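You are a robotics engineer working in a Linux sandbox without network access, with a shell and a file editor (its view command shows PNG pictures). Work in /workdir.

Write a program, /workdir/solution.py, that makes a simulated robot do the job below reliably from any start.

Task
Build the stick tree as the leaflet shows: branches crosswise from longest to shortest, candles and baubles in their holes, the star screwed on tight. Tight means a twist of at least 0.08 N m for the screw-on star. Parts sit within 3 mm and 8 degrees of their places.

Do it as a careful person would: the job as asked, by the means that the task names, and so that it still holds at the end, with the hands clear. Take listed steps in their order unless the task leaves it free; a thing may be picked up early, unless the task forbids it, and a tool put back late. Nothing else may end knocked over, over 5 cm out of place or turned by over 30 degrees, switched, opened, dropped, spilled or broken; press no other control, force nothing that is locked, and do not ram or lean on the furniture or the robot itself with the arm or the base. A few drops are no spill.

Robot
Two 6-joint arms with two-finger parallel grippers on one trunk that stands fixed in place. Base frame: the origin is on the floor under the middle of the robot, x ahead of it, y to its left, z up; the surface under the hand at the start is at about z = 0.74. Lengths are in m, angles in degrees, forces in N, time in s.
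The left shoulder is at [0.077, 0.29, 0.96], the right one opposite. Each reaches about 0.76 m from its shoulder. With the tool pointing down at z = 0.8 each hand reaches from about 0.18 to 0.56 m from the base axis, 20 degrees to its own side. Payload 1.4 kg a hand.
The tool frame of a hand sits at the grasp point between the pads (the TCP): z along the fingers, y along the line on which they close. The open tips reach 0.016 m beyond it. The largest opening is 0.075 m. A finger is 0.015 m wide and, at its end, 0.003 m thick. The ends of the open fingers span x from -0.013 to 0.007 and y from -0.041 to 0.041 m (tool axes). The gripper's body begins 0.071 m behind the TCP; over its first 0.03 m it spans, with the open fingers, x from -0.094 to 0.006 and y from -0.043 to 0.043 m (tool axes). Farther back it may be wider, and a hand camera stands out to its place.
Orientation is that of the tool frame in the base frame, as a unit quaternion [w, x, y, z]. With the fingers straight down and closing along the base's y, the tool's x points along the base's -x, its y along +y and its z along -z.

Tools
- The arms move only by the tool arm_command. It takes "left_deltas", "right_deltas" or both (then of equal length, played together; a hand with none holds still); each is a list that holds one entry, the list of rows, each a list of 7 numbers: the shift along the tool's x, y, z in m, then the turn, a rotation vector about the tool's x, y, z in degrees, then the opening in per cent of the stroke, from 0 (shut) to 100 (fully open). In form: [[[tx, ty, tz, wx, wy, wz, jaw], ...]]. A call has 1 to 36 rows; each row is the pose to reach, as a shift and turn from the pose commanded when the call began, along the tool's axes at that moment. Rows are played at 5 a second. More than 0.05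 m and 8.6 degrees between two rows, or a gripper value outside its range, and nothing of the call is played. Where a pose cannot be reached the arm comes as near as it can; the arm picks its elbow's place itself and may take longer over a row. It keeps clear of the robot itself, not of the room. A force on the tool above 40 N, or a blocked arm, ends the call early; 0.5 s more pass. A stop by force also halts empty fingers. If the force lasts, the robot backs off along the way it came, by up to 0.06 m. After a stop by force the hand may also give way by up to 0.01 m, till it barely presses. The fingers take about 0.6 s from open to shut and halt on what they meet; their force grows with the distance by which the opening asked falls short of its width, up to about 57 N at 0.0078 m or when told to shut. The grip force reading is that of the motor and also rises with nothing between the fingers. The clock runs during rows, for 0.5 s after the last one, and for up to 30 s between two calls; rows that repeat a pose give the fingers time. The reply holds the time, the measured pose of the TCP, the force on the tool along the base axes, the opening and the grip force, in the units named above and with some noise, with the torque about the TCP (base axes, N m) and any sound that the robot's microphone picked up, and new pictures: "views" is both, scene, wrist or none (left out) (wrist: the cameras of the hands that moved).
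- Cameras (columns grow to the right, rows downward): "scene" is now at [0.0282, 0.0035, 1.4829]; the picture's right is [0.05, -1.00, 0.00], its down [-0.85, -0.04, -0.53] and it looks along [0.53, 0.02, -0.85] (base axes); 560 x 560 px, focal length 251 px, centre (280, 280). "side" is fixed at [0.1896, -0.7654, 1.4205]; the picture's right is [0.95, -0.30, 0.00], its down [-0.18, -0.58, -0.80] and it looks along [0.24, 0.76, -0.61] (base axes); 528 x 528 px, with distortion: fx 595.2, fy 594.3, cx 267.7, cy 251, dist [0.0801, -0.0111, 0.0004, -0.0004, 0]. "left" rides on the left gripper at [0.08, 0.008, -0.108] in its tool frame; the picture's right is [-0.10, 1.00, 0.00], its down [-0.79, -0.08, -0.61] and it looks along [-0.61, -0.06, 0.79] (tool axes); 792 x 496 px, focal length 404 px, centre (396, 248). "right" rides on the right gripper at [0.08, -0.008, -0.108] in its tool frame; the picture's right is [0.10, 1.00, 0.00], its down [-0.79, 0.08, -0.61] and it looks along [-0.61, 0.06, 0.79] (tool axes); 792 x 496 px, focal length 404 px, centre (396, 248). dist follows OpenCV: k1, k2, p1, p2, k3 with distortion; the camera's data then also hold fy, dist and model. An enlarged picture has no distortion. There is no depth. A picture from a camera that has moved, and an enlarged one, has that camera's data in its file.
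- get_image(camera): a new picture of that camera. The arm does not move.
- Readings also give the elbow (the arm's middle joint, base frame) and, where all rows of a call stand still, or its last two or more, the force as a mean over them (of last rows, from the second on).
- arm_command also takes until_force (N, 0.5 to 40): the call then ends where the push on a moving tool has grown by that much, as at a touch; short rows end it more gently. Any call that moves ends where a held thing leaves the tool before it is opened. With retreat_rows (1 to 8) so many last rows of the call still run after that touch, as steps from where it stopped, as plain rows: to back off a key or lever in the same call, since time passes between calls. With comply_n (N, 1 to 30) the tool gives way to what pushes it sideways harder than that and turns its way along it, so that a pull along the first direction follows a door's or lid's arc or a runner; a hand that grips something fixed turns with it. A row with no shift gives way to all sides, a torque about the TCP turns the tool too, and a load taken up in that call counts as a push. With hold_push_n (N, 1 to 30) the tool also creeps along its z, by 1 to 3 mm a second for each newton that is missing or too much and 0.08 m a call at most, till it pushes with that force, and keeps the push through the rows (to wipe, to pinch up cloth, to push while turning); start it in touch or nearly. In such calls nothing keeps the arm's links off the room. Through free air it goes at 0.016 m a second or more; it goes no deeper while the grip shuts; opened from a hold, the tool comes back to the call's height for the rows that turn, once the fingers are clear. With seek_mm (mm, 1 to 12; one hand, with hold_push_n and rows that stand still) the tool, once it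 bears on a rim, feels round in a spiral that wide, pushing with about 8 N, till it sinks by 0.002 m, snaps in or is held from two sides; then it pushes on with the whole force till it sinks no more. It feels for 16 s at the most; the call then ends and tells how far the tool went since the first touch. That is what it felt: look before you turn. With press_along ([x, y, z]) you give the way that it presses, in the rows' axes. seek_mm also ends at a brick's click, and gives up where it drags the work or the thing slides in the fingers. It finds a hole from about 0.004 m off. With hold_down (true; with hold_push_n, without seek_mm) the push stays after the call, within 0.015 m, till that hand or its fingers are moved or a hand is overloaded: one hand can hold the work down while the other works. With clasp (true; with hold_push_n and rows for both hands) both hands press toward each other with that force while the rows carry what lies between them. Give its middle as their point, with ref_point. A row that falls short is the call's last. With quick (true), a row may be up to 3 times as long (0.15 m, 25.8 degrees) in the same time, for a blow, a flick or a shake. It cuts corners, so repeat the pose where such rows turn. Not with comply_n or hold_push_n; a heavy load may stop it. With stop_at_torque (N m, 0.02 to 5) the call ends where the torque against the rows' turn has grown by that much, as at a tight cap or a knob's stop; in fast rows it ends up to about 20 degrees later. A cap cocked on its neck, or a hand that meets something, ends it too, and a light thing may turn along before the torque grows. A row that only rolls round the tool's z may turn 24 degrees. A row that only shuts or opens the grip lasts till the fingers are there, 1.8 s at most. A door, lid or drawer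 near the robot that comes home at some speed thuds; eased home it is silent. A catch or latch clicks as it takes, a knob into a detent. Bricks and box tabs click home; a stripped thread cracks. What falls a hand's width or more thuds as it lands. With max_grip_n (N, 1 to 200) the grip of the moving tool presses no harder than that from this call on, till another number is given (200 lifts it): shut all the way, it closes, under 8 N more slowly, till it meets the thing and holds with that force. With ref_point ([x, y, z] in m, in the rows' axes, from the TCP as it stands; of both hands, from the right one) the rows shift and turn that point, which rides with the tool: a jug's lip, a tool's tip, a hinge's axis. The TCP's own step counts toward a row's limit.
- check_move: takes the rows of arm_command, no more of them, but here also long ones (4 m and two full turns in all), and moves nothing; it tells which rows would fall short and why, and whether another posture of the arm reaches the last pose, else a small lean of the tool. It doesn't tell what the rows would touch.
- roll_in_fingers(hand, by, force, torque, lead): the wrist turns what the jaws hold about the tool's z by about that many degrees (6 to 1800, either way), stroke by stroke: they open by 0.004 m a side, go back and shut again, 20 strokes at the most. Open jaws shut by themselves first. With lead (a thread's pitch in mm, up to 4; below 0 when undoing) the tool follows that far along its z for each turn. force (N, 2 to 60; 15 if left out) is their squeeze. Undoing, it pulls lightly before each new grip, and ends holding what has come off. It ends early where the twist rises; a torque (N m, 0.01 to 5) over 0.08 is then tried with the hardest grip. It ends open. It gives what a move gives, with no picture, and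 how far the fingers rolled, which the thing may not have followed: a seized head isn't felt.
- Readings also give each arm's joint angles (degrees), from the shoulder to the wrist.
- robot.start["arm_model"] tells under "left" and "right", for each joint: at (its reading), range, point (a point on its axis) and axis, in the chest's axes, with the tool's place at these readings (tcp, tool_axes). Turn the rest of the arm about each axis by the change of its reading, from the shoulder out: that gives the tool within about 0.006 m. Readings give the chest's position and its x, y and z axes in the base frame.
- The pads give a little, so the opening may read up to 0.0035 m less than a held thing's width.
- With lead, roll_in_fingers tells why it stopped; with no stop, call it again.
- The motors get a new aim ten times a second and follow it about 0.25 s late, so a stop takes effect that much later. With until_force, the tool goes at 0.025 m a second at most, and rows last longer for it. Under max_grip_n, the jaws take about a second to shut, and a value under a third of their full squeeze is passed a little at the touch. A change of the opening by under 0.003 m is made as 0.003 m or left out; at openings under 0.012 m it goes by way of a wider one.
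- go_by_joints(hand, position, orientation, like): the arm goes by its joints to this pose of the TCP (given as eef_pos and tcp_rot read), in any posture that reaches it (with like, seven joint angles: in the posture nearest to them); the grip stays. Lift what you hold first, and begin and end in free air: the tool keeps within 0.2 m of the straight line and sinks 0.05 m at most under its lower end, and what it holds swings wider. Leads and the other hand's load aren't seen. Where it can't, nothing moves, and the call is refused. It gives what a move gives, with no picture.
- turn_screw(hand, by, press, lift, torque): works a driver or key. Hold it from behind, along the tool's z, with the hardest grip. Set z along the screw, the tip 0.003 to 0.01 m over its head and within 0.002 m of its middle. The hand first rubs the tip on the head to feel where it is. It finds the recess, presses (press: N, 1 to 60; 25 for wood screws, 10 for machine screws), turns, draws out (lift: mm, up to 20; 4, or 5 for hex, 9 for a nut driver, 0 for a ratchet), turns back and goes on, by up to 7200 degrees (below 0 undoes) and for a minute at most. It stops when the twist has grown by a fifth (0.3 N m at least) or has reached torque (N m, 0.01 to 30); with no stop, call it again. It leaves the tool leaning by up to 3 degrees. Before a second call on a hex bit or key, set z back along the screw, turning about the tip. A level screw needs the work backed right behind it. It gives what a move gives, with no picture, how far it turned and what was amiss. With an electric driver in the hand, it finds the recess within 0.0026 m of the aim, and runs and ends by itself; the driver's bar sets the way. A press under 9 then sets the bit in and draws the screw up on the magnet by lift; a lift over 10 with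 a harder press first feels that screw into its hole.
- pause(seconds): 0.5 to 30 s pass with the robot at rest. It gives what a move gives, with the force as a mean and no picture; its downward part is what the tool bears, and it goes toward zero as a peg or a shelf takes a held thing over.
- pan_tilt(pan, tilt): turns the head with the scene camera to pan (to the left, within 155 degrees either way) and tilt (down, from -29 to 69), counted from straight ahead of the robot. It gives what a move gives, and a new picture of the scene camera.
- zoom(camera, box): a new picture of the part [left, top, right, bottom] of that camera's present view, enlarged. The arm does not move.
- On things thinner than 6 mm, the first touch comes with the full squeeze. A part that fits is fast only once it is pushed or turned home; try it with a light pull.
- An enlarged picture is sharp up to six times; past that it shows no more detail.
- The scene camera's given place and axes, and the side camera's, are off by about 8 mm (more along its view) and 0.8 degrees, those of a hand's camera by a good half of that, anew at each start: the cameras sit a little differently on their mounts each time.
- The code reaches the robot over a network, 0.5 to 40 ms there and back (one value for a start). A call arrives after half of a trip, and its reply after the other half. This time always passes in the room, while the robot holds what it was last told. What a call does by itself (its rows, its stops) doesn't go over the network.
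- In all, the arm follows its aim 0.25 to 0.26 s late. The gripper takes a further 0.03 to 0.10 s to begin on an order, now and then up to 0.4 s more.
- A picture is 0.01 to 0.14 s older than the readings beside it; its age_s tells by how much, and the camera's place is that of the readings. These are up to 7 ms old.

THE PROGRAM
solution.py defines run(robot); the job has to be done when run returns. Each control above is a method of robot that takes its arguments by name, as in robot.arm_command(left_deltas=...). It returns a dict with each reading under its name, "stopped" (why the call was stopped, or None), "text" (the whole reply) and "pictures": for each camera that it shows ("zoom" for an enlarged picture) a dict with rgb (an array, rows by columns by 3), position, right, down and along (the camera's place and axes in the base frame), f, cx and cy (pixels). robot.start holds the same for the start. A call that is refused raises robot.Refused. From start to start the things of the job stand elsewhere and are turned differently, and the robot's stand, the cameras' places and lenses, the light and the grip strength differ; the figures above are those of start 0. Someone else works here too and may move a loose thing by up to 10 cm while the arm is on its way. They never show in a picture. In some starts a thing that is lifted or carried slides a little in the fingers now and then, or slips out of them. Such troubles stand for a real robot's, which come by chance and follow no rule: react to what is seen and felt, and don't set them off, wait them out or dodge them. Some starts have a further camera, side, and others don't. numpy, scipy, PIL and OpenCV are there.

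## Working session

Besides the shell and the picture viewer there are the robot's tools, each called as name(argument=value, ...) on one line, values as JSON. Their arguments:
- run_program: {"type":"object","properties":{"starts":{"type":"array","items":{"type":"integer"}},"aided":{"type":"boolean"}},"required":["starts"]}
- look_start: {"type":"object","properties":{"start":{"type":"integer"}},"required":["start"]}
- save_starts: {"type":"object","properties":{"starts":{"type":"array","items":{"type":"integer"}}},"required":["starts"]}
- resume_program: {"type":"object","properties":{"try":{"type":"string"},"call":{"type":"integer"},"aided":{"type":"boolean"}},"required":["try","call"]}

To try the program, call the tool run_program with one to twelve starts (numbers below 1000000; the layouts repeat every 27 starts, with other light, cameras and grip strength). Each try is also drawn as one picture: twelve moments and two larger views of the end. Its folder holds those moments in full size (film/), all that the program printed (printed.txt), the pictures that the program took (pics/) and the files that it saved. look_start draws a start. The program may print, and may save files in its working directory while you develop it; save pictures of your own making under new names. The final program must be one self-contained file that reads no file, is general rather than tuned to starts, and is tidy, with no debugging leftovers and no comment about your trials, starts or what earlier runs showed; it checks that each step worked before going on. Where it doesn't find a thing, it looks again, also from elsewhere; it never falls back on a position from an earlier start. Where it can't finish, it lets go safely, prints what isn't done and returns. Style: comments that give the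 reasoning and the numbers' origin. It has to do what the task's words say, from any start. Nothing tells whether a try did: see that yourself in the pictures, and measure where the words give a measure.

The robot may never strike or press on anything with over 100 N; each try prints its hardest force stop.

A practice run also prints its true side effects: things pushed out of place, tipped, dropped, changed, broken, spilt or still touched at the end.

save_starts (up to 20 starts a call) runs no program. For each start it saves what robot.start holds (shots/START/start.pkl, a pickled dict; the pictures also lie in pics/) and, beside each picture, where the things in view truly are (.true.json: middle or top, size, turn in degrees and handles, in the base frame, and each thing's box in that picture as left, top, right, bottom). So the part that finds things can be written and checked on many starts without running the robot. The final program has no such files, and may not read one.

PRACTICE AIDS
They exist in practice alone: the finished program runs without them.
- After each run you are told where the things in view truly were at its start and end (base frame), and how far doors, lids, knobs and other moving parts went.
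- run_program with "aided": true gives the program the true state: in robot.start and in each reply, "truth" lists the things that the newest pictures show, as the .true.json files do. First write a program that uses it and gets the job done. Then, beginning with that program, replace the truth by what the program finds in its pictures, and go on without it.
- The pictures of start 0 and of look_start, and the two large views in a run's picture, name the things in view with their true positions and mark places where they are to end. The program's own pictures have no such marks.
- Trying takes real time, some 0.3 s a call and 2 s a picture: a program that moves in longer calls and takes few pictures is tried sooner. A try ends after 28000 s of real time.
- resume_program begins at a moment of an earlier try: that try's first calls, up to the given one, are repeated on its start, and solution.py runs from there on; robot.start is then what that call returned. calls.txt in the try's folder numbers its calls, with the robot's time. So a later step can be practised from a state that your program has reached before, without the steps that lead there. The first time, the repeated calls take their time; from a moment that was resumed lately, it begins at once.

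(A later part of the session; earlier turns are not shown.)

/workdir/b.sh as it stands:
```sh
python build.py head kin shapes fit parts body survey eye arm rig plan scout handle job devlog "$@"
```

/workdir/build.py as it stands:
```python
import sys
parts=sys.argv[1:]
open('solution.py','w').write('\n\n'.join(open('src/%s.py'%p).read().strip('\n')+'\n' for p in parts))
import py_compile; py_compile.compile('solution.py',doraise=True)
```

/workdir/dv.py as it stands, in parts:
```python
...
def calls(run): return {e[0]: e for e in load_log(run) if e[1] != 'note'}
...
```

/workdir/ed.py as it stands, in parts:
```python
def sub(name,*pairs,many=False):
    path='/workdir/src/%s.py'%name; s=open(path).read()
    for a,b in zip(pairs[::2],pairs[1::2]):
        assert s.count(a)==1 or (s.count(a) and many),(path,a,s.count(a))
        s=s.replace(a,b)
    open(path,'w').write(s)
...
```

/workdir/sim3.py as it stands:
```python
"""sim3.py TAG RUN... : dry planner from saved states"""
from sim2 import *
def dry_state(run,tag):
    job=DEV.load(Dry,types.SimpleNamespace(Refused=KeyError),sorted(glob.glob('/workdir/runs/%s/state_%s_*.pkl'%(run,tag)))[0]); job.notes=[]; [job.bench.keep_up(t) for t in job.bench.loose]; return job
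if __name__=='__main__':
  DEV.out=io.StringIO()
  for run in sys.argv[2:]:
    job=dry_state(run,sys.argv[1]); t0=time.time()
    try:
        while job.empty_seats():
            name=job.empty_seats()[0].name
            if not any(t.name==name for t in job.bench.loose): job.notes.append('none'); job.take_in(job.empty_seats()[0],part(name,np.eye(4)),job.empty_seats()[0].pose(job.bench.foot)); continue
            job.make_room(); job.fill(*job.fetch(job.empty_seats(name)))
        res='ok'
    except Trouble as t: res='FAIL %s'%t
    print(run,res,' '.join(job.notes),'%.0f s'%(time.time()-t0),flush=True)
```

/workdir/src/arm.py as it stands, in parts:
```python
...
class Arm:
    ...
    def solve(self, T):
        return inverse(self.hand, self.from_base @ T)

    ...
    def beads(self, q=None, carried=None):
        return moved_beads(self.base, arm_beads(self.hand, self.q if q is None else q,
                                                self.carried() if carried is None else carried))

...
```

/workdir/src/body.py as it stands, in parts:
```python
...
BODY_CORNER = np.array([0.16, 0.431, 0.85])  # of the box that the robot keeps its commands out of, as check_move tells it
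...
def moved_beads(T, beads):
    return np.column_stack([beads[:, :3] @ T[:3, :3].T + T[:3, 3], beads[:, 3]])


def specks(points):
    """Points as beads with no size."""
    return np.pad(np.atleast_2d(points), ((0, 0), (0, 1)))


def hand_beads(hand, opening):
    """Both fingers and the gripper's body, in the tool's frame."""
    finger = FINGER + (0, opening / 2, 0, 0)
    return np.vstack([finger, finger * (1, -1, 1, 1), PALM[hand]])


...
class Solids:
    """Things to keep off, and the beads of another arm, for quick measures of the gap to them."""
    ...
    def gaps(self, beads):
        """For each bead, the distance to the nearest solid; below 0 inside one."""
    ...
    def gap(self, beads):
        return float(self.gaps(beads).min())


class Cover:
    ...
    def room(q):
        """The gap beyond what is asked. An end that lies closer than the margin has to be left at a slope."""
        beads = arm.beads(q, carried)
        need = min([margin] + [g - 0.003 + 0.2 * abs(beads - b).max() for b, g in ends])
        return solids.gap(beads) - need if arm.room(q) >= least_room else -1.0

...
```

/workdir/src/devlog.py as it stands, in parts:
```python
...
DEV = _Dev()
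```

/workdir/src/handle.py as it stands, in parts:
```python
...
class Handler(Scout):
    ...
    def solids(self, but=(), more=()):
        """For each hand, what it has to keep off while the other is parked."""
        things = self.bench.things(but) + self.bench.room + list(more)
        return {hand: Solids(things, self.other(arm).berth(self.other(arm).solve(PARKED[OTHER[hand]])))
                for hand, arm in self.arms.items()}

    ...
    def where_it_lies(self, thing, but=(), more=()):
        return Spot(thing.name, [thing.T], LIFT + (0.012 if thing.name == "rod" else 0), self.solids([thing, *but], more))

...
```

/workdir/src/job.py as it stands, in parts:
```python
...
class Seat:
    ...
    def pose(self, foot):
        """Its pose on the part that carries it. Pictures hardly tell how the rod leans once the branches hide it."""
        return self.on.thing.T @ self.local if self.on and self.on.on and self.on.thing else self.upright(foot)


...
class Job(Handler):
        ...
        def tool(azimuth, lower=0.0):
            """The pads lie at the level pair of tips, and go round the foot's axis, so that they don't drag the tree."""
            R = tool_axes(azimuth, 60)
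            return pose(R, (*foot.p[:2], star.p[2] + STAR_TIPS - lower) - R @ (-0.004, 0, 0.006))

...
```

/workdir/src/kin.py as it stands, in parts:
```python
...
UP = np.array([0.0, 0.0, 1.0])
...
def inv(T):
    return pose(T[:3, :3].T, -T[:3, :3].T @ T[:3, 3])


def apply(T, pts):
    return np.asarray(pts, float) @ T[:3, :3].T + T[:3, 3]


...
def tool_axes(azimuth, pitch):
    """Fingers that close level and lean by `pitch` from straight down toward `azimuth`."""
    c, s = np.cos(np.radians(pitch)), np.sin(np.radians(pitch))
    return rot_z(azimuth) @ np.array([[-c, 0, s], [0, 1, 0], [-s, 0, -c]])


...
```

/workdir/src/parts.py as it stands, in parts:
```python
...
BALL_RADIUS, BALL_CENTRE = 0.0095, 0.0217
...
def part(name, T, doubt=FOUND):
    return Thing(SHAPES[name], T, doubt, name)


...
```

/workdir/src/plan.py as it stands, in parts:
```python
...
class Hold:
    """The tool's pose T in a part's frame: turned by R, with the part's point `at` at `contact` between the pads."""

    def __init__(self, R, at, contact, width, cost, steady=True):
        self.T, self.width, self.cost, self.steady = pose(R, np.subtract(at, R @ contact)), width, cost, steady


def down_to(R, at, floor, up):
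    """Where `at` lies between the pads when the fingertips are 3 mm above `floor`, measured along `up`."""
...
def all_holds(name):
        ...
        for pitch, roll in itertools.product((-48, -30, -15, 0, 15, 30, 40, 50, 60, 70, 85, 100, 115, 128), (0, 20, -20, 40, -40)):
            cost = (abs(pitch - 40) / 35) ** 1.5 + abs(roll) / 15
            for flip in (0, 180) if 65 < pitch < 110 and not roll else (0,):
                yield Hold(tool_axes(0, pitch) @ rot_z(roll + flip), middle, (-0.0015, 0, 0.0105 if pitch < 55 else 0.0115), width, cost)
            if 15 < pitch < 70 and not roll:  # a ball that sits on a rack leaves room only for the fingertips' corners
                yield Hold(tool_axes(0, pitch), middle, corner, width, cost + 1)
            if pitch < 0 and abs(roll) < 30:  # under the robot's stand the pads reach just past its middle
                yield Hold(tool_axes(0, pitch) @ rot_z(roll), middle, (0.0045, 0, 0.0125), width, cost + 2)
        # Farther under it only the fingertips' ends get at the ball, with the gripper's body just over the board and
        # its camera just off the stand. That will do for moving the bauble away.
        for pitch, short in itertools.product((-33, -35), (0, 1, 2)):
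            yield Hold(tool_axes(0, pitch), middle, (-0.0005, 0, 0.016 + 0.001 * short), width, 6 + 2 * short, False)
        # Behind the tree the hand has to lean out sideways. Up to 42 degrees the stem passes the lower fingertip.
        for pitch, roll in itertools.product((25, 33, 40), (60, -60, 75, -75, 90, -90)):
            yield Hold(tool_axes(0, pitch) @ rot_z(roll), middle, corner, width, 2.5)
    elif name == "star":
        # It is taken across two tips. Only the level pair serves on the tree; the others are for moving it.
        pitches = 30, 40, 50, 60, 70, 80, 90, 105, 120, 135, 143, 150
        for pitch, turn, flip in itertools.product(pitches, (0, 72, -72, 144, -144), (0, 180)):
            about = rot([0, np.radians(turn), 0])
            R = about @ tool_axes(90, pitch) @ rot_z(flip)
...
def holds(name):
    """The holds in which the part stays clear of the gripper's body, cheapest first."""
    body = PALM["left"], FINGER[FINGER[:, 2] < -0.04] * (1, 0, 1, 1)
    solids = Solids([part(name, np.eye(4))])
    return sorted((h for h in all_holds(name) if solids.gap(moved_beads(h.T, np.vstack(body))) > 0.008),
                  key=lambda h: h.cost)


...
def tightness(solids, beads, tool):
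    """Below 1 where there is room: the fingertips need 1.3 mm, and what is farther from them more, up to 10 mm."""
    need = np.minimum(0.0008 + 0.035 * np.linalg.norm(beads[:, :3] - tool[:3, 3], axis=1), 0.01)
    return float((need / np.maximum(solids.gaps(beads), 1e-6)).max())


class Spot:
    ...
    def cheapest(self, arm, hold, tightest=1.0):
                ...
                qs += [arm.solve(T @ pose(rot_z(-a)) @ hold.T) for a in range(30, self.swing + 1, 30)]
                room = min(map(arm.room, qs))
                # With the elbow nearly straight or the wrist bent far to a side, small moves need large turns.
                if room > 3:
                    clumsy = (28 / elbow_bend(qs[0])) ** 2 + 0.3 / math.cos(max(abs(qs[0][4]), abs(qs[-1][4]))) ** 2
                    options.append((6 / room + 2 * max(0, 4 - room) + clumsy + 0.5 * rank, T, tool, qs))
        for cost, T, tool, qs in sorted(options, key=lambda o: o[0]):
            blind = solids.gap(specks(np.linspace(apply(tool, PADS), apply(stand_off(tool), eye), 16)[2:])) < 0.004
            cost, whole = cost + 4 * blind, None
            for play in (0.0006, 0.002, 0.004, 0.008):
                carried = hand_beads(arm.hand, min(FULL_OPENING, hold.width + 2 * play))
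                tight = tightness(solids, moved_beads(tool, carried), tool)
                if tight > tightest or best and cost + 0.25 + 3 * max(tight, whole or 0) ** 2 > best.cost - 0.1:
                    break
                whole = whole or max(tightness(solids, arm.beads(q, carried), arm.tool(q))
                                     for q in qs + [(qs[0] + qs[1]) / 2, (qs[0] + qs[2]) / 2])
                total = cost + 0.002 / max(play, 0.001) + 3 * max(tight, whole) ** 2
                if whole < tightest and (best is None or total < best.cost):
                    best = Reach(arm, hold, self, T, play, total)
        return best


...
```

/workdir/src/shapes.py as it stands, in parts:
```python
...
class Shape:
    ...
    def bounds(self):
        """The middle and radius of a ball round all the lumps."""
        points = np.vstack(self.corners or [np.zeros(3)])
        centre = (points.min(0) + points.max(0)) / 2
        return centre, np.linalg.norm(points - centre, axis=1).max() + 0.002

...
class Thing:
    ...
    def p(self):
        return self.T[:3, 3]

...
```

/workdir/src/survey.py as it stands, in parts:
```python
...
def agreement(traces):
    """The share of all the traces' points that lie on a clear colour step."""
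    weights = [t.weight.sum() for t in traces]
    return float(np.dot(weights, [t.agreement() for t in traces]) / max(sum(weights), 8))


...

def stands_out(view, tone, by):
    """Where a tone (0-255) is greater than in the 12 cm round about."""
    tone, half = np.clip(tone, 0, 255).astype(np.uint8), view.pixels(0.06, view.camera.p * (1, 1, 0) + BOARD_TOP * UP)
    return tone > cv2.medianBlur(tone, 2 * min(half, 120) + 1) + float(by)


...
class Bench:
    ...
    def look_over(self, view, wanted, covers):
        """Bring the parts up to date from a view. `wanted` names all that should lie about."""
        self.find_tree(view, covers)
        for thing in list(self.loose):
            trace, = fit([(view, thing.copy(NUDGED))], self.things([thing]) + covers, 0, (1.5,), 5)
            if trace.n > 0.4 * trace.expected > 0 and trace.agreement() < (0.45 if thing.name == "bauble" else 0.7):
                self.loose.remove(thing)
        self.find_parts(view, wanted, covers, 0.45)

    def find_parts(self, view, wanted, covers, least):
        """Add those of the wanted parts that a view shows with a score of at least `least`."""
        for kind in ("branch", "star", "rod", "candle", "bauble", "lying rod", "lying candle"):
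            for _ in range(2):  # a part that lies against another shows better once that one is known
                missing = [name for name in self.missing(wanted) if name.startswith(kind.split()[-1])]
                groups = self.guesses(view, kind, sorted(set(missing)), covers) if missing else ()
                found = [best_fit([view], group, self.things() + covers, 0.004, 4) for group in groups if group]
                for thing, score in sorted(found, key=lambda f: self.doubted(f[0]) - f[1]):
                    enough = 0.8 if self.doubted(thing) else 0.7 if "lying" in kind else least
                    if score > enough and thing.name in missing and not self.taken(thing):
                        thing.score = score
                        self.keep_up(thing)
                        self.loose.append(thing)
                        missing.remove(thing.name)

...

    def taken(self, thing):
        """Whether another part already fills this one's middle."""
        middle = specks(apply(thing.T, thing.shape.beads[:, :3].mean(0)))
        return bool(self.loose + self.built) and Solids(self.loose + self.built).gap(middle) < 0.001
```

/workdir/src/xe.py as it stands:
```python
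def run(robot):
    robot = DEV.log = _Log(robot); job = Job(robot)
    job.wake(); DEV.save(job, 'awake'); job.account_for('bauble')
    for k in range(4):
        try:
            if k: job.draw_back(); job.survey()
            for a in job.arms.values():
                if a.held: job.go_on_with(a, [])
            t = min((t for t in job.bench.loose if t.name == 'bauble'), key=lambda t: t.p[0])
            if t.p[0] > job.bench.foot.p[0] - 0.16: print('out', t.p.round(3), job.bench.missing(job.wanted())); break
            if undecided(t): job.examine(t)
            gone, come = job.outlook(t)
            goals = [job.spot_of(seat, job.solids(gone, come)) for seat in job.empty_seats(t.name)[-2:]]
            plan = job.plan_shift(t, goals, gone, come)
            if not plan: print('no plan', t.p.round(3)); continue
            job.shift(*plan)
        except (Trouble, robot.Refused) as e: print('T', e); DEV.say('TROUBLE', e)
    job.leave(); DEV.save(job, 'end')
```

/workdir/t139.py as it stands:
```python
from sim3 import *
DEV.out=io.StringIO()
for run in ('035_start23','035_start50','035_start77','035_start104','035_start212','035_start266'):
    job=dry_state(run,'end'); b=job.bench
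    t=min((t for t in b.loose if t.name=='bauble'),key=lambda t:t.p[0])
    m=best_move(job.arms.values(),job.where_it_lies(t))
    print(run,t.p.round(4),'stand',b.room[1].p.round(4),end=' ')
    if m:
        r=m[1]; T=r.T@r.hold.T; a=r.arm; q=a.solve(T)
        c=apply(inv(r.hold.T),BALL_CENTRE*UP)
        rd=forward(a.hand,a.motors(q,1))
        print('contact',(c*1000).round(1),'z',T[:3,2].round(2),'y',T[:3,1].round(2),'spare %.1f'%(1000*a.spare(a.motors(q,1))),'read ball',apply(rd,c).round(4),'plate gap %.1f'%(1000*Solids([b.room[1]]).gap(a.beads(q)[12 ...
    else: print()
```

```bash
cd /workdir && cat ed.py && export OMP_NUM_THREADS=1; python - <<'E'
from ed import *
sub('plan','''    """The tool's pose T in a part's frame: turned by R, with the part's point `at` at `contact` between the pads."""

    def __init__(self, R, at, contact, width, cost, steady=True):
        self.T, self.width, self.cost, self.steady = pose(R, np.subtract(at, R @ contact)), width, cost, steady
''','''    """The tool's pose T in a part's frame: turned by R, with the part's point `at` at `contact` between the pads.
    Only a `steady` hold serves at a seat. The hand needs the share `leeway` of its usual room."""

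    def __init__(self, R, at, contact, width, cost, steady=True, leeway=1.0):
        self.T, self.width, self.cost = pose(R, np.subtract(at, R @ contact)), width, cost
        self.steady, self.leeway = steady, leeway
''',
'''        # Farther under it only the fingertips' ends get at the ball, with the gripper's body just over the board and
        # its camera just off the stand. That will do for moving the bauble away.
        for pitch, short in itertools.product((-33, -35), (0, 1, 2)):
            yield Hold(tool_axes(0, pitch), middle, (-0.0005, 0, 0.016 + 0.001 * short), width, 6 + 2 * short, False)
''','''        # Farther under it only one lean is left, with the gripper's body just over the board and its camera just off
        # the stand. Both are some 4 mm slimmer there than their beads. That will do for moving the bauble away.
        for azimuth, x in itertools.product((0, 5, 10), (-0.001, 0.001)):
            yield Hold(tool_axes(azimuth, -35), middle, (x, 0, 0.0135), width, 6, False, 0.45)
''',
'''                tight = tightness(solids, moved_beads(tool, carried), tool)
''','''                tight = hold.leeway * tightness(solids, moved_beads(tool, carried), tool)
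''',
'''                whole = whole or max(tightness(solids, arm.beads(q, carried), arm.tool(q))
''','''                whole = whole or max(hold.leeway * tightness(solids, arm.beads(q, carried), arm.tool(q))
''')
sub('survey','''            if trace.n > 0.4 * trace.expected > 0 and trace.agreement() < (0.45 if thing.name == "bauble" else 0.7):
                self.loose.remove(thing)
''','''            gone = trace.n > 0.4 * trace.expected > 0 and trace.agreement() < (0.45 if thing.name == "bauble" else 0.7)
            if gone or fills([t for t in self.loose if t.name == thing.name and t is not thing], thing):  # or known twice
                self.loose.remove(thing)
''',
'''and not self.taken(thing):''','''and not fills(self.loose + self.built, thing):''',
'''

    def taken(self, thing):
        """Whether another part already fills this one's middle."""
        middle = specks(apply(thing.T, thing.shape.beads[:, :3].mean(0)))
        return bool(self.loose + self.built) and Solids(self.loose + self.built).gap(middle) < 0.001
''','''
''',
'''def stands_out(view''','''def fills(others, thing):
    """Whether one of the other parts already fills this one's middle."""
    return bool(others) and Solids(others).gap(specks(apply(thing.T, thing.shape.beads[:, :3].mean(0)))) < 0.001


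def stands_out(view''')
E
grep -n "taken(" src/*.py *.py | grep -v "^good\|^solution" | cut -c1-120; sed -n '/^def bauble/,/^def /p' src/parts.py; sh b.sh xe; python t139.py; sed -n '/def travel/,/def settle/p' src/rig.py
```

```text
def sub(name,*pairs,many=False):
    path='/workdir/src/%s.py'%name; s=open(path).read()
    for a,b in zip(pairs[::2],pairs[1::2]):
        assert s.count(a)==1 or (s.count(a) and many),(path,a,s.count(a))
        s=s.replace(a,b)
    open(path,'w').write(s)
def cut(name,start,end,new):
    path='/workdir/src/%s.py'%name; s=open(path).read(); a=s.index(start); b=s.index(end,a+1) if end else len(s)
    open(path,'w').write(s[:a]+new+s[b:])
e4.py:147:                    if score > (0.8 if doubted else least) and thing.name in missing and not self.taken(thing)
t106.py:7:        print(g[0].p,g[0].T[2,2],sorted([(round(x,1),k) for k,x in g[0].votes.items()])[-4:]); print(best_fit(
t113.py:9:        if abs(p0[1]+0.27)<0.03: print(n,p0,t.T[2,2],r[1],r[0].p, b.taken(r[0]))
t94.py:7:    print(T[:3,3],tr[0].n,round(agreement(tr),2),round(surprise(g,T),1),(difference(g.T,T)*1000).round(1), b.ta
def bauble_shape():
    s = stem_shape().ball((0, 0, BALL_CENTRE), BALL_RADIUS, "red")
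    return s.post(2 * BALL_RADIUS, BALL_CENTRE - BALL_RADIUS, BALL_CENTRE + BALL_RADIUS)


def star_shape():
035_start23 [ 0.1869 -0.1432  0.7397] stand [0.0157 0.0044 0.0002] contact [-1.  -0.  13.5] z [-0.57  0.03 -0.82] y [0.05 1.   0.  ] spare 0.8 read ball [ 0.1727 -0.1492  0.762 ] plate gap 3.0
035_start50 [ 0.1673 -0.1442  0.7395] stand [-0.0022  0.0021  0.0002] 
035_start77 [ 0.1777 -0.1419  0.7403] stand [0.0047 0.0029 0.0002] contact [-1.   0.  13.5] z [-0.57 -0.02 -0.82] y [-0.03  1.   -0.  ] spare 1.1 read ball [ 0.1737 -0.1483  0.7623] plate gap 3.9
035_start104 [ 0.1892 -0.1429  0.7395] stand [0.0178 0.0028 0.0002] contact [-1.   0.  13.5] z [-0.57 -0.   -0.82] y [-0.  1. -0.] spare 1.1 read ball [ 0.1735 -0.147   0.7617] plate gap 3.2
035_start212 [ 0.158  -0.1554  0.7395] stand [-0.0102 -0.007   0.0003] contact [-1.  -0.  13.5] z [-0.57 -0.05 -0.82] y [-0.08  1.   -0.  ] spare 0.0 read ball [ 0.1741 -0.1469  0.7616] plate gap 2.6
035_start266 [ 0.1727 -0.1369  0.7397] stand [0.0028 0.0111 0.0002] 
    def travel(self, arm, goal, jaw=None):
        """Go through free air to true joint angles, the slower the closer things are."""
        solids = Solids(self.bench.things() + self.bench.room + [self.bench.carpet], self.other(arm).berth())
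        carried = arm.carried(None if jaw is None else max(jaw, arm.opening))
        way = None
        for margin, tries in () if goal is None else ((0.022, 120), (0.01, 300), (0.004, 600)):
            way = way or find_way(arm, carried, goal, solids, margin + arm.unsure, tries, self.rng)
        if way is None:
            raise Trouble(f"no free way for the {arm.hand} arm")
        path, step = [], 0.008
        for a, b in zip(way, way[1:]):
            s = 0.0
            while s < 1:
                beads = arm.beads(a + s * (b - a), carried)
                rate = max(100 * np.linalg.norm(arm.beads(a + (s + 0.01) * (b - a), carried) - beads, axis=1).max(), 1e-6)
                step = min(0.045, step + 0.015, 0.006 + 0.6 * max(solids.gap(beads), 0), 0.01 + 0.5 * (1 - s) * rate)
                s = min(1.0, s + step / rate)
                path.append(a + s * (b - a))
        self.glide(arm, path, jaw=jaw)
        DEV.say('travel', arm.hand, len(path), 'rows, miss', (difference(arm.tool(), arm.tool(goal))[:3] * 1000).round(1), np.degrees(arm.q - goal).round(2), arm.held and arm.held.name)

    def line(self, arm, T, step=0.01, **options):
        """Take the tool straight to a pose."""
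        start = arm.tool()
        far, turn = gap(start, T)
        n = 1 + int(max(far, turn / 400) / step)
        path = [arm.solve_near(blend(start, T, (i + 1) / n)) for i in range(n)]
        if min(arm.room(q) for q in path) < -5:
            raise Trouble(f"a straight way is out of the {arm.hand} arm's reach")
        return self.glide(arm, path, **options)

    def run_up(self, arm, q, away=UP):
        """A small step back from joint angles q, toward `away`, from which every joint has a way to go.

        Each command lands with a scatter that the joints share. It cancels at the tool only if all of them
        move; with one of them stuck, the others put the tool some millimetres off."""
        J = jacobian(arm.hand, q)
        steps = np.random.default_rng(0).normal(size=(3000, 6)) * (1, 1, 1, 2, 2, 2) + (*away, 0, 0, 0)
        backs = steps @ np.linalg.pinv(J, 0.01).T
        backs *= (2.2 * np.sqrt(np.diag(arm.scatter(q))) / abs(backs)).max(1, keepdims=True)
        steps = backs @ J.T
        along = np.maximum(steps[:, :3] @ away, 0.001)
        aside = np.linalg.norm(steps[:, :3] - along[:, None] * away, axis=1)
        return backs[np.argmin(aside + 0.25 * along + 0.05 * np.linalg.norm(steps[:, 3:], axis=1))]

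    def settle(self, arm, T, point=(0, 0, 0), within=(0.001, 0.001, 0.001), tries=6, away=UP):
```

```bash
cd /workdir && export OMP_NUM_THREADS=1; python - <<'E'
from sim3 import *
DEV.out=io.StringIO()
for n in ('bauble','candle','star','rod','branch 1'):
    t=part(n,np.eye(4)); print(n,t.shape.beads[:,:3].mean(0).round(4),np.round(t.shape.bounds[0],4),'%.4f %.4f'%(Solids([t]).gap(specks(t.shape.beads[:,:3].mean(0))),Solids([t]).gap(specks(t.shape.bounds[0]))))
for run in ('035_start50','035_start266'):
    job=dry_state(run,'end'); b=job.bench; a=job.arms['right']
    t=min((t for t in b.loose if t.name=='bauble'),key=lambda t:t.p[0]); spot=job.where_it_lies(t); S=spot.solids['right']; print(run,t.T[:3,2].round(3))
    for h in holds('bauble'):
        if h.leeway<1:
            for T,_ in spot.poses:
                tool=T@h.T
                if tool[1,1]>.995:
                    q=a.solve(tool); B=a.beads(q,hand_beads('right',.027)); g=S.gaps(B)
                    print(apply(inv(h.T),BALL_CENTRE*UP).round(4),tool[:3,1].round(2),'room %.2f'%a.room(q),'tight %.2f'%tightness(S,B,tool),'cam %.1f min %.1f'%(1000*g[-1],1000*g[:-1].min()))
E
```

```text
bauble [-0.     -0.      0.0116] [0.     0.     0.0156] -0.0014 -0.0034
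candle [0.     0.     0.0311] [0.    0.    0.032] -0.0065 -0.0065
star [0.     0.     0.0332] [0.     0.     0.0311] -0.0006 -0.0023
rod [0.    0.    0.104] [0.    0.    0.106] -0.0060 -0.0060
branch 1 [-0.  0.  0.] [0. 0. 0.] -0.0100 -0.0100
035_start50 [-0.001  0.     1.   ]
[-0.001   0.      0.0135] [-0.01  1.   -0.  ] room 3.10 tight 2.32 cam 2.5 min 2.1
[0.001  0.     0.0135] [-0.01  1.   -0.  ] room 3.31 tight 4.50 cam 2.3 min 1.0
[-0.001  -0.      0.0135] [-0.1  1.  -0. ] room 2.49 tight 2.07 cam 2.8 min 2.1
[0.001  0.     0.0135] [-0.1  1.  -0. ] room 3.14 tight 4.54 cam 2.6 min 0.9
[-0.001   0.      0.0135] [ 0.08  1.   -0.  ] room 3.09 tight 2.63 cam 2.2 min 2.1
[0.001  0.     0.0135] [ 0.08  1.   -0.  ] room 3.30 tight 4.48 cam 1.9 min 1.0
035_start266 [-0.002  0.001  1.   ]
[-0.001  -0.      0.0135] [ 0.06  1.   -0.  ] room 2.62 tight 2.29 cam 2.5 min 2.4
[0.001  0.     0.0135] [ 0.06  1.   -0.  ] room 3.16 tight 3.49 cam 2.2 min 1.2
[-0.001   0.      0.0135] [-0.03  1.   -0.  ] room 2.17 tight 2.05 cam 2.8 min 2.4
[0.001  0.     0.0135] [-0.03  1.   -0.  ] room 3.10 tight 3.54 cam 2.6 min 1.2
```

```bash
cd /workdir && export OMP_NUM_THREADS=1; python - <<'E'
from ed import *
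sub('plan','''        for azimuth, x in itertools.product((0, 5, 10), (-0.001, 0.001)):
            yield Hold(tool_axes(azimuth, -35), middle, (x, 0, 0.0135), width, 6, False, 0.45)
''','''        for azimuth, x in itertools.product((0, 5, 10), (-0.001, 0, 0.001)):
            yield Hold(tool_axes(azimuth, -35), middle, (x, 0, 0.0135), width, 6, False, 0.3)
''')
sub('survey','specks(apply(thing.T, thing.shape.beads[:, :3].mean(0)))) < 0.001','specks(apply(thing.T, thing.shape.bounds[0]))) < 0.001')
E
sed -i "s/job.wake(); DEV.save(job, 'awake'); job.account_for/job.wake(); DEV.save(job, 'awake'); job.survey(); job.account_for/" src/xe.py; sh b.sh xe; python t139.py
```

```text
035_start23 [ 0.1869 -0.1432  0.7397] stand [0.0157 0.0044 0.0002] contact [-1.  -0.  13.5] z [-0.57  0.03 -0.82] y [0.05 1.   0.  ] spare 0.8 read ball [ 0.1727 -0.1492  0.762 ] plate gap 3.0
035_start50 [ 0.1673 -0.1442  0.7395] stand [-0.0022  0.0021  0.0002] contact [-1.   0.  13.5] z [-0.57 -0.01 -0.82] y [-0.01  1.   -0.  ] spare 0.8 read ball [ 0.1734 -0.1469  0.7614] plate gap 2.5
035_start77 [ 0.1777 -0.1419  0.7403] stand [0.0047 0.0029 0.0002] contact [-1.   0.  13.5] z [-0.57 -0.02 -0.82] y [-0.03  1.   -0.  ] spare 1.1 read ball [ 0.1737 -0.1483  0.7623] plate gap 3.9
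035_start104 [ 0.1892 -0.1429  0.7395] stand [0.0178 0.0028 0.0002] contact [-1.   0.  13.5] z [-0.57 -0.   -0.82] y [-0.  1. -0.] spare 1.1 read ball [ 0.1735 -0.147   0.7617] plate gap 3.2
035_start212 [ 0.158  -0.1554  0.7395] stand [-0.0102 -0.007   0.0003] contact [-1.   0.  13.5] z [-0.57  0.   -0.82] y [ 0.  1. -0.] spare 1.4 read ball [ 0.1738 -0.147   0.7613] plate gap 2.3
035_start266 [ 0.1727 -0.1369  0.7397] stand [0.0028 0.0111 0.0002] contact [-0.  -0.  13.5] z [-0.57  0.03 -0.82] y [ 0.06  1.   -0.  ] spare 0.4 read ball [ 0.1717 -0.1495  0.7618] plate gap 2.4
```

```bash
cd /workdir && export OMP_NUM_THREADS=1; python - <<'E'
from ed import *
sub('plan','''Only a `steady` hold serves at a seat. The hand needs the share `leeway` of its usual room."""''',
'''Only a `steady` hold serves at a seat. Under the robot's stand the hand needs the share `leeway` of its usual room."""''',
'''            cost, whole = cost + 4 * blind, None
''','''            cost, whole = cost + 4 * blind, None
            leeway = hold.leeway if T[0, 3] < BODY_CORNER[0] + 0.045 else 1
''','tight = hold.leeway * tightness','tight = leeway * tightness','max(hold.leeway * tightness','max(leeway * tightness')
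E
sh b.sh xe; python t139.py | cut -c1-100
```

```text
035_start23 [ 0.1869 -0.1432  0.7397] stand [0.0157 0.0044 0.0002] contact [-1.  -0.  13.5] z [-0.57
035_start50 [ 0.1673 -0.1442  0.7395] stand [-0.0022  0.0021  0.0002] contact [-1.   0.  13.5] z [-0
035_start77 [ 0.1777 -0.1419  0.7403] stand [0.0047 0.0029 0.0002] contact [-1.   0.  13.5] z [-0.57
035_start104 [ 0.1892 -0.1429  0.7395] stand [0.0178 0.0028 0.0002] contact [-1.   0.  13.5] z [-0.5
035_start212 [ 0.158  -0.1554  0.7395] stand [-0.0102 -0.007   0.0003] contact [-1.   0.  13.5] z [-
035_start266 [ 0.1727 -0.1369  0.7397] stand [0.0028 0.0111 0.0002] contact [-0.  -0.  13.5] z [-0.5
```

run_program(starts=[23,50,77,212,266], aided=true)

```text
start 23: the program ran to its end; ended at 214 s after 106 calls; force stops 0; side effects: none; picture: runs/037_start23/film.png
truly, at the start (base frame, m): square trunk rod middle [0.474, 0.125, 0.855], turned -90.0 degrees; tree branch middle [0.349, 0.312, 0.759], turned -90.0 degrees; tree branch middle [0.409, -0.212, 0.759], turned -90.0 degrees; tree branch middle [0.24, 0.026, 0.759], turned -91.0 degrees; tree branch middle [0.409, 0.312, 0.759], turned -90.0 degrees; tree branch middle [0.236, 0.24, 0.759], turned -1.0 degrees; tree branch middle [0.349, -0.212, 0.759], turned -90.0 degrees; tree branch middle [0.214, -0.244, 0.759], turned 95.0 degrees; tree branch middle [0.272, 0.374, 0.759], turned -154.0 degrees; wooden candle middle [0.472, 0.215, 0.783], turned -90.0 degrees; wooden candle middle [0.472, -0.115, 0.783], turned -90.0 degrees; wooden candle middle [0.472, 0.27, 0.783], turned -90.0 degrees; wooden candle middle [0.472, -0.17, 0.783], turned -90.0 degrees; wooden bauble middle [0.36, 0.156, 0.764], turned -77.0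 degrees; wooden bauble middle [0.438, 0.43, 0.764], turned -167.0 degrees; wooden bauble middle [0.353, -0.324, 0.764], turned -162.0 degrees
truly, at the end (base frame, m): square trunk rod middle [0.474, 0.125, 0.855], turned -90.0 degrees; tree branch middle [0.349, 0.312, 0.759], turned -90.0 degrees; tree branch middle [0.409, -0.212, 0.759], turned -90.0 degrees; tree branch middle [0.24, 0.026, 0.759], turned -91.0 degrees; tree branch middle [0.409, 0.312, 0.759], turned -90.0 degrees; tree branch middle [0.236, 0.24, 0.759], turned -1.0 degrees; tree branch middle [0.349, -0.212, 0.759], turned -90.0 degrees; tree branch middle [0.214, -0.244, 0.759], turned 95.0 degrees; tree branch middle [0.272, 0.374, 0.759], turned -154.0 degrees; wooden candle middle [0.472, 0.215, 0.783], turned -90.0 degrees; wooden candle middle [0.472, -0.115, 0.783], turned -90.0 degrees; wooden candle middle [0.472, 0.27, 0.783], turned -90.0 degrees; wooden candle middle [0.472, -0.17, 0.783], turned -90.0 degrees; wooden bauble middle [0.36, 0.156, 0.764], turned -77.0 degrees; wooden bauble middle [0.435, -0.288, 0.757], turned 49.0 degrees; wooden bauble middle [0.438, 0.43, 0.764], turned -167.0 degrees
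out [ 0.365 -0.318  0.749] []

start 50: the program ran to its end; ended at 193 s after 87 calls; force stops 0; side effects: none; picture: runs/037_start50/film.png
truly, at the start (base frame, m): square trunk rod middle [0.474, 0.125, 0.855], turned -90.0 degrees; tree branch middle [0.349, 0.312, 0.759], turned -90.0 degrees; tree branch middle [0.409, -0.212, 0.759], turned -90.0 degrees; tree branch middle [0.24, 0.026, 0.759], turned -91.0 degrees; tree branch middle [0.409, 0.312, 0.759], turned -90.0 degrees; tree branch middle [0.236, 0.24, 0.759], turned -1.0 degrees; tree branch middle [0.349, -0.212, 0.759], turned -90.0 degrees; tree branch middle [0.214, -0.244, 0.759], turned 95.0 degrees; tree branch middle [0.272, 0.374, 0.759], turned -154.0 degrees; wooden candle middle [0.472, 0.215, 0.783], turned -90.0 degrees; wooden candle middle [0.472, -0.115, 0.783], turned -90.0 degrees; wooden candle middle [0.472, 0.27, 0.783], turned -90.0 degrees; wooden candle middle [0.472, -0.17, 0.783], turned -90.0 degrees; wooden bauble middle [0.36, 0.156, 0.764], turned -77.0 degrees; wooden bauble middle [0.174, -0.148, 0.755], turned -135.0 degrees; wooden bauble middle [0.438, 0.43, 0.764], turned -167.0 degrees
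truly, at the end (base frame, m): square trunk rod middle [0.474, 0.125, 0.855], turned -90.0 degrees; tree branch middle [0.349, 0.312, 0.759], turned -90.0 degrees; tree branch middle [0.409, -0.212, 0.759], turned -90.0 degrees; tree branch middle [0.24, 0.026, 0.759], turned -91.0 degrees; tree branch middle [0.409, 0.312, 0.759], turned -90.0 degrees; tree branch middle [0.236, 0.24, 0.759], turned -1.0 degrees; tree branch middle [0.349, -0.212, 0.759], turned -90.0 degrees; tree branch middle [0.214, -0.244, 0.759], turned 95.0 degrees; tree branch middle [0.272, 0.374, 0.759], turned -154.0 degrees; wooden candle middle [0.472, 0.215, 0.783], turned -90.0 degrees; wooden candle middle [0.472, -0.115, 0.783], turned -90.0 degrees; wooden candle middle [0.472, 0.27, 0.783], turned -90.0 degrees; wooden candle middle [0.472, -0.17, 0.783], turned -90.0 degrees; wooden bauble middle [0.36, 0.156, 0.764], turned -77.0 degrees; wooden bauble middle [0.275, -0.199, 0.764], turned 131.0 degrees; wooden bauble middle [0.438, 0.43, 0.764], turned -167.0 degrees
out [ 0.269 -0.197  0.749] []

start 77: the program ran to its end; ended at 164 s after 79 calls; force stops 0; side effects: none; picture: runs/037_start77/film.png
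truly, at the start (base frame, m): square trunk rod middle [0.474, 0.125, 0.855], turned -90.0 degrees; tree branch middle [0.349, 0.312, 0.759], turned -90.0 degrees; tree branch middle [0.409, -0.212, 0.759], turned -90.0 degrees; tree branch middle [0.24, 0.026, 0.759], turned -91.0 degrees; tree branch middle [0.409, 0.312, 0.759], turned -90.0 degrees; tree branch middle [0.236, 0.24, 0.759], turned -1.0 degrees; tree branch middle [0.349, -0.212, 0.759], turned -90.0 degrees; tree branch middle [0.214, -0.244, 0.759], turned 95.0 degrees; tree branch middle [0.272, 0.374, 0.759], turned -154.0 degrees; wooden candle middle [0.472, 0.215, 0.783], turned -90.0 degrees; wooden candle middle [0.472, -0.115, 0.783], turned -90.0 degrees; wooden candle middle [0.472, 0.27, 0.783], turned -90.0 degrees; wooden candle middle [0.472, -0.17, 0.783], turned -90.0 degrees; wooden bauble middle [0.36, 0.156, 0.764], turned -77.0 degrees; wooden bauble middle [0.174, -0.148, 0.755], turned -135.0 degrees; wooden bauble middle [0.438, 0.43, 0.764], turned -167.0 degrees
truly, at the end (base frame, m): square trunk rod middle [0.474, 0.125, 0.855], turned -90.0 degrees; tree branch middle [0.349, 0.312, 0.759], turned -90.0 degrees; tree branch middle [0.409, -0.212, 0.759], turned -90.0 degrees; tree branch middle [0.24, 0.026, 0.759], turned -91.0 degrees; tree branch middle [0.409, 0.312, 0.759], turned -90.0 degrees; tree branch middle [0.236, 0.24, 0.759], turned -1.0 degrees; tree branch middle [0.349, -0.212, 0.759], turned -90.0 degrees; tree branch middle [0.214, -0.244, 0.759], turned 95.0 degrees; tree branch middle [0.272, 0.374, 0.759], turned -154.0 degrees; wooden candle middle [0.472, 0.215, 0.783], turned -90.0 degrees; wooden candle middle [0.472, -0.115, 0.783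], turned -90.0 degrees; wooden candle middle [0.472, 0.27, 0.783], turned -90.0 degrees; wooden candle middle [0.472, -0.17, 0.783], turned -90.0 degrees; wooden bauble middle [0.36, 0.156, 0.764], turned -77.0 degrees; wooden bauble middle [0.269, -0.165, 0.764], turned -74.0 degrees; wooden bauble middle [0.438, 0.43, 0.764], turned -167.0 degrees
out [ 0.274 -0.158  0.749] []

start 212: the program ran to its end; ended at 205 s after 103 calls; force stops 0; side effects: none; picture: runs/037_start212/film.png
truly, at the start (base frame, m): square trunk rod middle [0.474, 0.125, 0.855], turned -90.0 degrees; tree branch middle [0.349, 0.312, 0.759], turned -90.0 degrees; tree branch middle [0.409, -0.212, 0.759], turned -90.0 degrees; tree branch middle [0.24, 0.026, 0.759], turned -91.0 degrees; tree branch middle [0.409, 0.312, 0.759], turned -90.0 degrees; tree branch middle [0.236, 0.24, 0.759], turned -1.0 degrees; tree branch middle [0.349, -0.212, 0.759], turned -90.0 degrees; tree branch middle [0.214, -0.244, 0.759], turned 95.0 degrees; tree branch middle [0.272, 0.374, 0.759], turned -154.0 degrees; wooden candle middle [0.472, 0.215, 0.783], turned -90.0 degrees; wooden candle middle [0.472, -0.115, 0.783], turned -90.0 degrees; wooden candle middle [0.472, 0.27, 0.783], turned -90.0 degrees; wooden candle middle [0.472, -0.17, 0.783], turned -90.0 degrees; wooden bauble middle [0.36, 0.156, 0.764], turned -77.0 degrees; wooden bauble middle [0.174, -0.148, 0.755], turned -135.0 degrees; wooden bauble middle [0.438, 0.43, 0.764], turned -167.0 degrees
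truly, at the end (base frame, m): square trunk rod middle [0.474, 0.125, 0.855], turned -90.0 degrees; tree branch middle [0.349, 0.312, 0.759], turned -90.0 degrees; tree branch middle [0.409, -0.212, 0.759], turned -90.0 degrees; tree branch middle [0.24, 0.026, 0.759], turned -91.0 degrees; tree branch middle [0.409, 0.312, 0.759], turned -90.0 degrees; tree branch middle [0.236, 0.24, 0.759], turned -1.0 degrees; tree branch middle [0.349, -0.212, 0.759], turned -90.0 degrees; tree branch middle [0.214, -0.244, 0.759], turned 95.0 degrees; tree branch middle [0.272, 0.374, 0.759], turned -154.0 degrees; wooden candle middle [0.472, 0.215, 0.783], turned -90.0 degrees; wooden candle middle [0.472, -0.115, 0.783], turned -90.0 degrees; wooden candle middle [0.472, 0.27, 0.783], turned -90.0 degrees; wooden candle middle [0.472, -0.17, 0.783], turned -90.0 degrees; wooden bauble middle [0.36, 0.156, 0.764], turned -77.0 degrees; wooden bauble middle [0.291, -0.276, 0.764], turned 138.0 degrees; wooden bauble middle [0.438, 0.43, 0.764], turned -167.0 degrees
out [ 0.275 -0.286  0.749] []

start 266: the program ran to its end; ended at 188 s after 85 calls; force stops 0; side effects: none; picture: runs/037_start266/film.png
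truly, at the start (base frame, m): square trunk rod middle [0.474, 0.125, 0.855], turned -90.0 degrees; tree branch middle [0.349, 0.312, 0.759], turned -90.0 degrees; tree branch middle [0.409, -0.212, 0.759], turned -90.0 degrees; tree branch middle [0.24, 0.026, 0.759], turned -91.0 degrees; tree branch middle [0.409, 0.312, 0.759], turned -90.0 degrees; tree branch middle [0.236, 0.24, 0.759], turned -1.0 degrees; tree branch middle [0.349, -0.212, 0.759], turned -90.0 degrees; tree branch middle [0.214, -0.244, 0.759], turned 95.0 degrees; tree branch middle [0.272, 0.374, 0.759], turned -154.0 degrees; wooden candle middle [0.472, 0.215, 0.783], turned -90.0 degrees; wooden candle middle [0.472, -0.115, 0.783], turned -90.0 degrees; wooden candle middle [0.472, 0.27, 0.783], turned -90.0 degrees; wooden candle middle [0.472, -0.17, 0.783], turned -90.0 degrees; wooden bauble middle [0.36, 0.156, 0.764], turned -77.0 degrees; wooden bauble middle [0.174, -0.148, 0.755], turned -135.0 degrees; wooden bauble middle [0.438, 0.43, 0.764], turned -167.0 degrees
truly, at the end (base frame, m): square trunk rod middle [0.474, 0.125, 0.855], turned -90.0 degrees; tree branch middle [0.349, 0.312, 0.759], turned -90.0 degrees; tree branch middle [0.409, -0.212, 0.759], turned -90.0 degrees; tree branch middle [0.24, 0.026, 0.759], turned -91.0 degrees; tree branch middle [0.409, 0.312, 0.759], turned -90.0 degrees; tree branch middle [0.236, 0.24, 0.759], turned -1.0 degrees; tree branch middle [0.349, -0.212, 0.759], turned -90.0 degrees; tree branch middle [0.214, -0.244, 0.759], turned 95.0 degrees; tree branch middle [0.272, 0.374, 0.759], turned -154.0 degrees; wooden candle middle [0.472, 0.215, 0.783], turned -90.0 degrees; wooden candle middle [0.472, -0.115, 0.783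], turned -90.0 degrees; wooden candle middle [0.472, 0.27, 0.783], turned -90.0 degrees; wooden candle middle [0.472, -0.17, 0.783], turned -90.0 degrees; wooden bauble middle [0.36, 0.156, 0.764], turned -77.0 degrees; wooden bauble middle [0.255, -0.141, 0.764], turned 156.0 degrees; wooden bauble middle [0.438, 0.43, 0.764], turned -167.0 degrees
out [ 0.256 -0.13   0.749] []
```

```bash
cd /workdir && export OMP_NUM_THREADS=1; cp -r src src_bak15; cat t130.py; for s in 23 50 212; do echo "== $s"; grep -A30 "shift bauble" runs/037_start$s/dev.txt | grep -v "travel\|survey" | cut -c1-150; done
```

```text
from dv import *
C=calls(sys.argv[1])
for n in range(int(sys.argv[2]),int(sys.argv[3])+1):
    e=C[n]; r=e[3]
    if 'right_ft_force' in r:
        print(n,e[1],[k for k in e[2] if 'delt' in k],'R',r['right_eef_pos'],r['right_ft_force'],r['right_gripper_width'],'L',r['left_eef_pos'],r['left_ft_force'],r['stopped'],[l for l in r['text'].split('\n') if 'sound' in l or 'heard' in l])
== 23
[63] shift bauble right [ 0.186 -0.143  0.74 ] [ 0.473 -0.338  0.749] 
[67] pick bauble score 1.00 seen 18 moved 0.0005 6.8 up 1.00
[69] pick bauble score 1.00 seen 20 moved 0.0002 2.5 up 1.00
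[69]    settle [-1.8 -2.4  0.2] back [-0.7 -0.2  0.7]
[70]    settle [-0.8 -0.4 -0. ] back 
[71]    settle [-6.5 -1.1 -5.3] back [-0.7 -0.2  0.6]
[72]    settle [-2.2 -1.4 -1.4] back 
[73]    settle [-1.3 -0.2  0.4] back 
[73] at grip [-1.3 -0.2  0.4] opening 0.035 asked 0.035
[74] gripped 0.018 0.019
[75] lifted 1.00 20 grip off [1.5 0.  0.7 0.  0.  0. ]
[79]    held bauble [[10.02, 0.53], [14.67, 0.7], [13.45, 0.66], [11.1, 0.65], [13.6, 0.66]] [  5.   -2.9   1.4 109.8 264.2  44.2]
[79] carried bauble score 0.65 slid 0.0041 16.1 cost 1.1 play 0.008 hands 2
[84]    camera left [0.97] unsure 3.1
[84]    held bauble [[20.08, 0.81], [19.04, 0.85], [21.83, 0.92], [21.33, 0.92], [22.76, 0.9]] [  -1.5    0.4   -1.9  -53.6 -125.6   96.8]
[84] carried bauble score 0.95 slid 0.0022 10.5 cost 0.9 play 0.008 hands 2
[89]    held bauble [[28.2, 0.91]] [-0.1 -0.3 -0.6 -4.5 -8.  -2.6]
[89] carried bauble score 1.00 slid 0.0006 0.4 cost 1.0 play 0.008 hands 2
[94] put down bauble score 0.00 off 0.0000 0.0 
== 50
[56] shift bauble right [ 0.168 -0.145  0.74 ] [ 0.266 -0.197  0.749] 
[58] pick bauble score 1.00 seen 16 moved 0.0011 9.5 up 1.00
[60] pick bauble score 1.00 seen 17 moved 0.0001 2.6 up 1.00
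[60]    settle [-3.2 -2.3  0.7] back [-0.7 -0.1  0.7]
[61]    settle [-1.4 -0.9  0.1] back 
[62]    settle [-7.5 -1.4 -4.1] back [-0.7 -0.1  0.6]
[63]    settle [-2.8 -0.4  0.1] back 
[64]    settle [-2.7 -0.2  1. ] back 
[65]    settle [-3.8 -1.   0.3] back 
[66]    settle [-4.  -0.9  0.5] back 
[67]    settle [-3.1  0.5 -0.7] back 
[68]    settle [-3.6  0.2 -0.2] back 
[68] at grip [-3.6  0.2 -0.2] opening 0.035 asked 0.035
[69] gripped 0.0178 0.019
[70] lifted 1.00 17 grip off [3.4 0.  2.3 0.  0.  0. ]
[74]    held bauble [[25.88, 0.88]] [ -0.1   0.2  -2.4  -0.7 -20.5  -0.3]
[74] carried bauble score 1.00 slid 0.0016 0.5 cost 1.3 play 0.008 hands 2
[79] put down bauble score 1.00 off 0.0032 11.0 
[87] saved end 87
== 212
[68] shift bauble right [ 0.158 -0.156  0.74 ] [ 0.273 -0.285  0.749] 
[70] pick bauble score 1.00 seen 14 moved 0.0012 5.9 up 1.00
[72] pick bauble score 1.00 seen 15 moved 0.0001 3.7 up 1.00
[72]    settle [-2.4 -2.5  0.2] back [-0.7 -0.2  0.7]
[73]    settle [-2.3 -2.   0.1] back 
[74]    settle [-3.1  0.9 -5. ] back [-0.7 -0.2  0.6]
[75]    settle [-1.1 -0.8 -0.7] back 
[75] at grip [-1.1 -0.8 -0.7] opening 0.0351 asked 0.035
[76] gripped 0.0177 0.019
[77] lifted 1.00 15 grip off [0.5 0.  1.2 0.  0.  0. ]
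[81]    held bauble [[20.0, 0.8], [20.79, 0.86], [19.86, 0.88], [16.08, 0.79], [18.26, 0.81]] [  -1.3    0.    -3.6   58.1 -119.5  -56.6]
[81] carried bauble score 0.79 slid 0.0027 6.9 cost 1.0 play 0.008 hands 2
[86]    held bauble [[28.28, 0.97]] [ 0.4  0.   0.4  9.4 30.7  7.6]
[86] carried bauble score 1.00 slid 0.0007 3.6 cost 1.5 play 0.008 hands 2
[91] put down bauble score 1.00 off 0.0015 4.6 
[103] saved end 103
```

```bash
cd /workdir && export OMP_NUM_THREADS=1; for a in "037_start50 58 70" "037_start23 69 75" "037_start212 72 77"; do python t130.py $a | sed "s/L \[.*\] None/ /; s/arm_command \['right_deltas'\]//"; echo; done; for s in 77 266; do grep -A12 "shift bauble" runs/037_start$s/dev.txt | grep "settle\|grip" | cut -c1-100; done; python - <<'E'
from dv import *
C=calls('037_start50')
for n in (63,66): print([l for l in C[n][3]['text'].split('\n') if not l.startswith(('left','right','chest','head','time','truth'))][:4])
E
```

```text
59  R [0.19, -0.143, 0.7963] [-2.7, -1.8, 1.3] 0.035   []
61  R [0.1887, -0.1452, 0.7968] [-2.2, -2.2, 2.1] 0.035   []
62  R [0.1867, -0.1448, 0.7778] [1.2, 0.2, 2.3] 0.035   []
63  R [0.183, -0.1466, 0.7738] [-2.6, -1.4, 1.1] 0.035   []
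64  R [0.1828, -0.1467, 0.7729] [-2.5, -0.7, 0.8] 0.035   []
65  R [0.1839, -0.1459, 0.7736] [-3.7, -0.5, 2.0] 0.035   []
66  R [0.1841, -0.146, 0.7733] [-2.3, -0.4, 0.8] 0.035   []
67  R [0.1832, -0.1474, 0.7746] [-3.1, -0.7, 0.5] 0.035   []
68  R [0.1838, -0.1472, 0.7741] [-1.3, -0.3, 2.1] 0.035   []
69  R [0.1843, -0.1472, 0.7739] [-2.2, -0.2, 0.0] 0.0178   []
70  R [0.1843, -0.148, 0.8079] [0.4, 0.5, -2.0] 0.0178   []

70  R [0.1879, -0.1476, 0.7969] [-1.6, -1.7, 1.2] 0.035   []
71  R [0.1853, -0.1464, 0.779] [0.2, -1.2, 1.8] 0.035   []
72  R [0.182, -0.1468, 0.7753] [-3.0, -0.6, 1.0] 0.035   []
73  R [0.1811, -0.148, 0.7735] [-3.3, -0.7, 1.6] 0.035   []
74  R [0.1814, -0.1481, 0.7735] [-1.2, -0.9, 1.0] 0.018   []
75  R [0.1814, -0.1485, 0.8066] [0.4, 0.4, -1.7] 0.018   []

73  R [0.1896, -0.1457, 0.7967] [-4.1, -0.6, 1.4] 0.0351   []
74  R [0.1823, -0.148, 0.7786] [-0.8, -1.0, 1.9] 0.0351   []
75  R [0.1811, -0.1472, 0.7745] [-2.8, -0.4, 1.4] 0.0351   []
76  R [0.181, -0.1472, 0.7745] [-1.5, -1.4, 1.5] 0.0177   []
77  R [0.181, -0.1473, 0.8081] [-1.4, -0.1, -1.9] 0.0177   []

[57]    settle [-1.9 -1.6 -0.9] back [ 1.3 -0.   4.8]
[58]    settle [ 0.4 -0.3 -0.2] back 
[59]    settle [-5.7 -0.3 -4.9] back [-0.7 -0.2  0.6]
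[60]    settle [-3.6 -2.2  0.6] back 
[61]    settle [-0.2 -0.9 -0.2] back 
[61] at grip [-0.2 -0.9 -0.2] opening 0.035 asked 0.035
[62] gripped 0.0177 0.019
[63] lifted 1.00 19 grip off [ 0.4  0.  -0.1  0.   0.   0. ]
[61]    settle [-0.1  0.8 -0.5] back [ 1.3 -0.1  4.7]
[62]    settle [-0.2  0.6  0.5] back 
[63]    settle [-4.7  1.5 -4.4] back [-0.7 -0.3  0.7]
[64]    settle [-3.9 -2.  -0. ] back 
[65]    settle [-1.7 -0.2 -0.5] back 
[66]    settle [-0.1 -0.1  0.4] back 
[66] at grip [-0.1 -0.1  0.4] opening 0.0351 asked 0.035
[67] gripped 0.0179 0.019
[68] lifted 1.00 20 grip off [0.5 0.  0.3 0.  0.  0. ]
[]
[]
```

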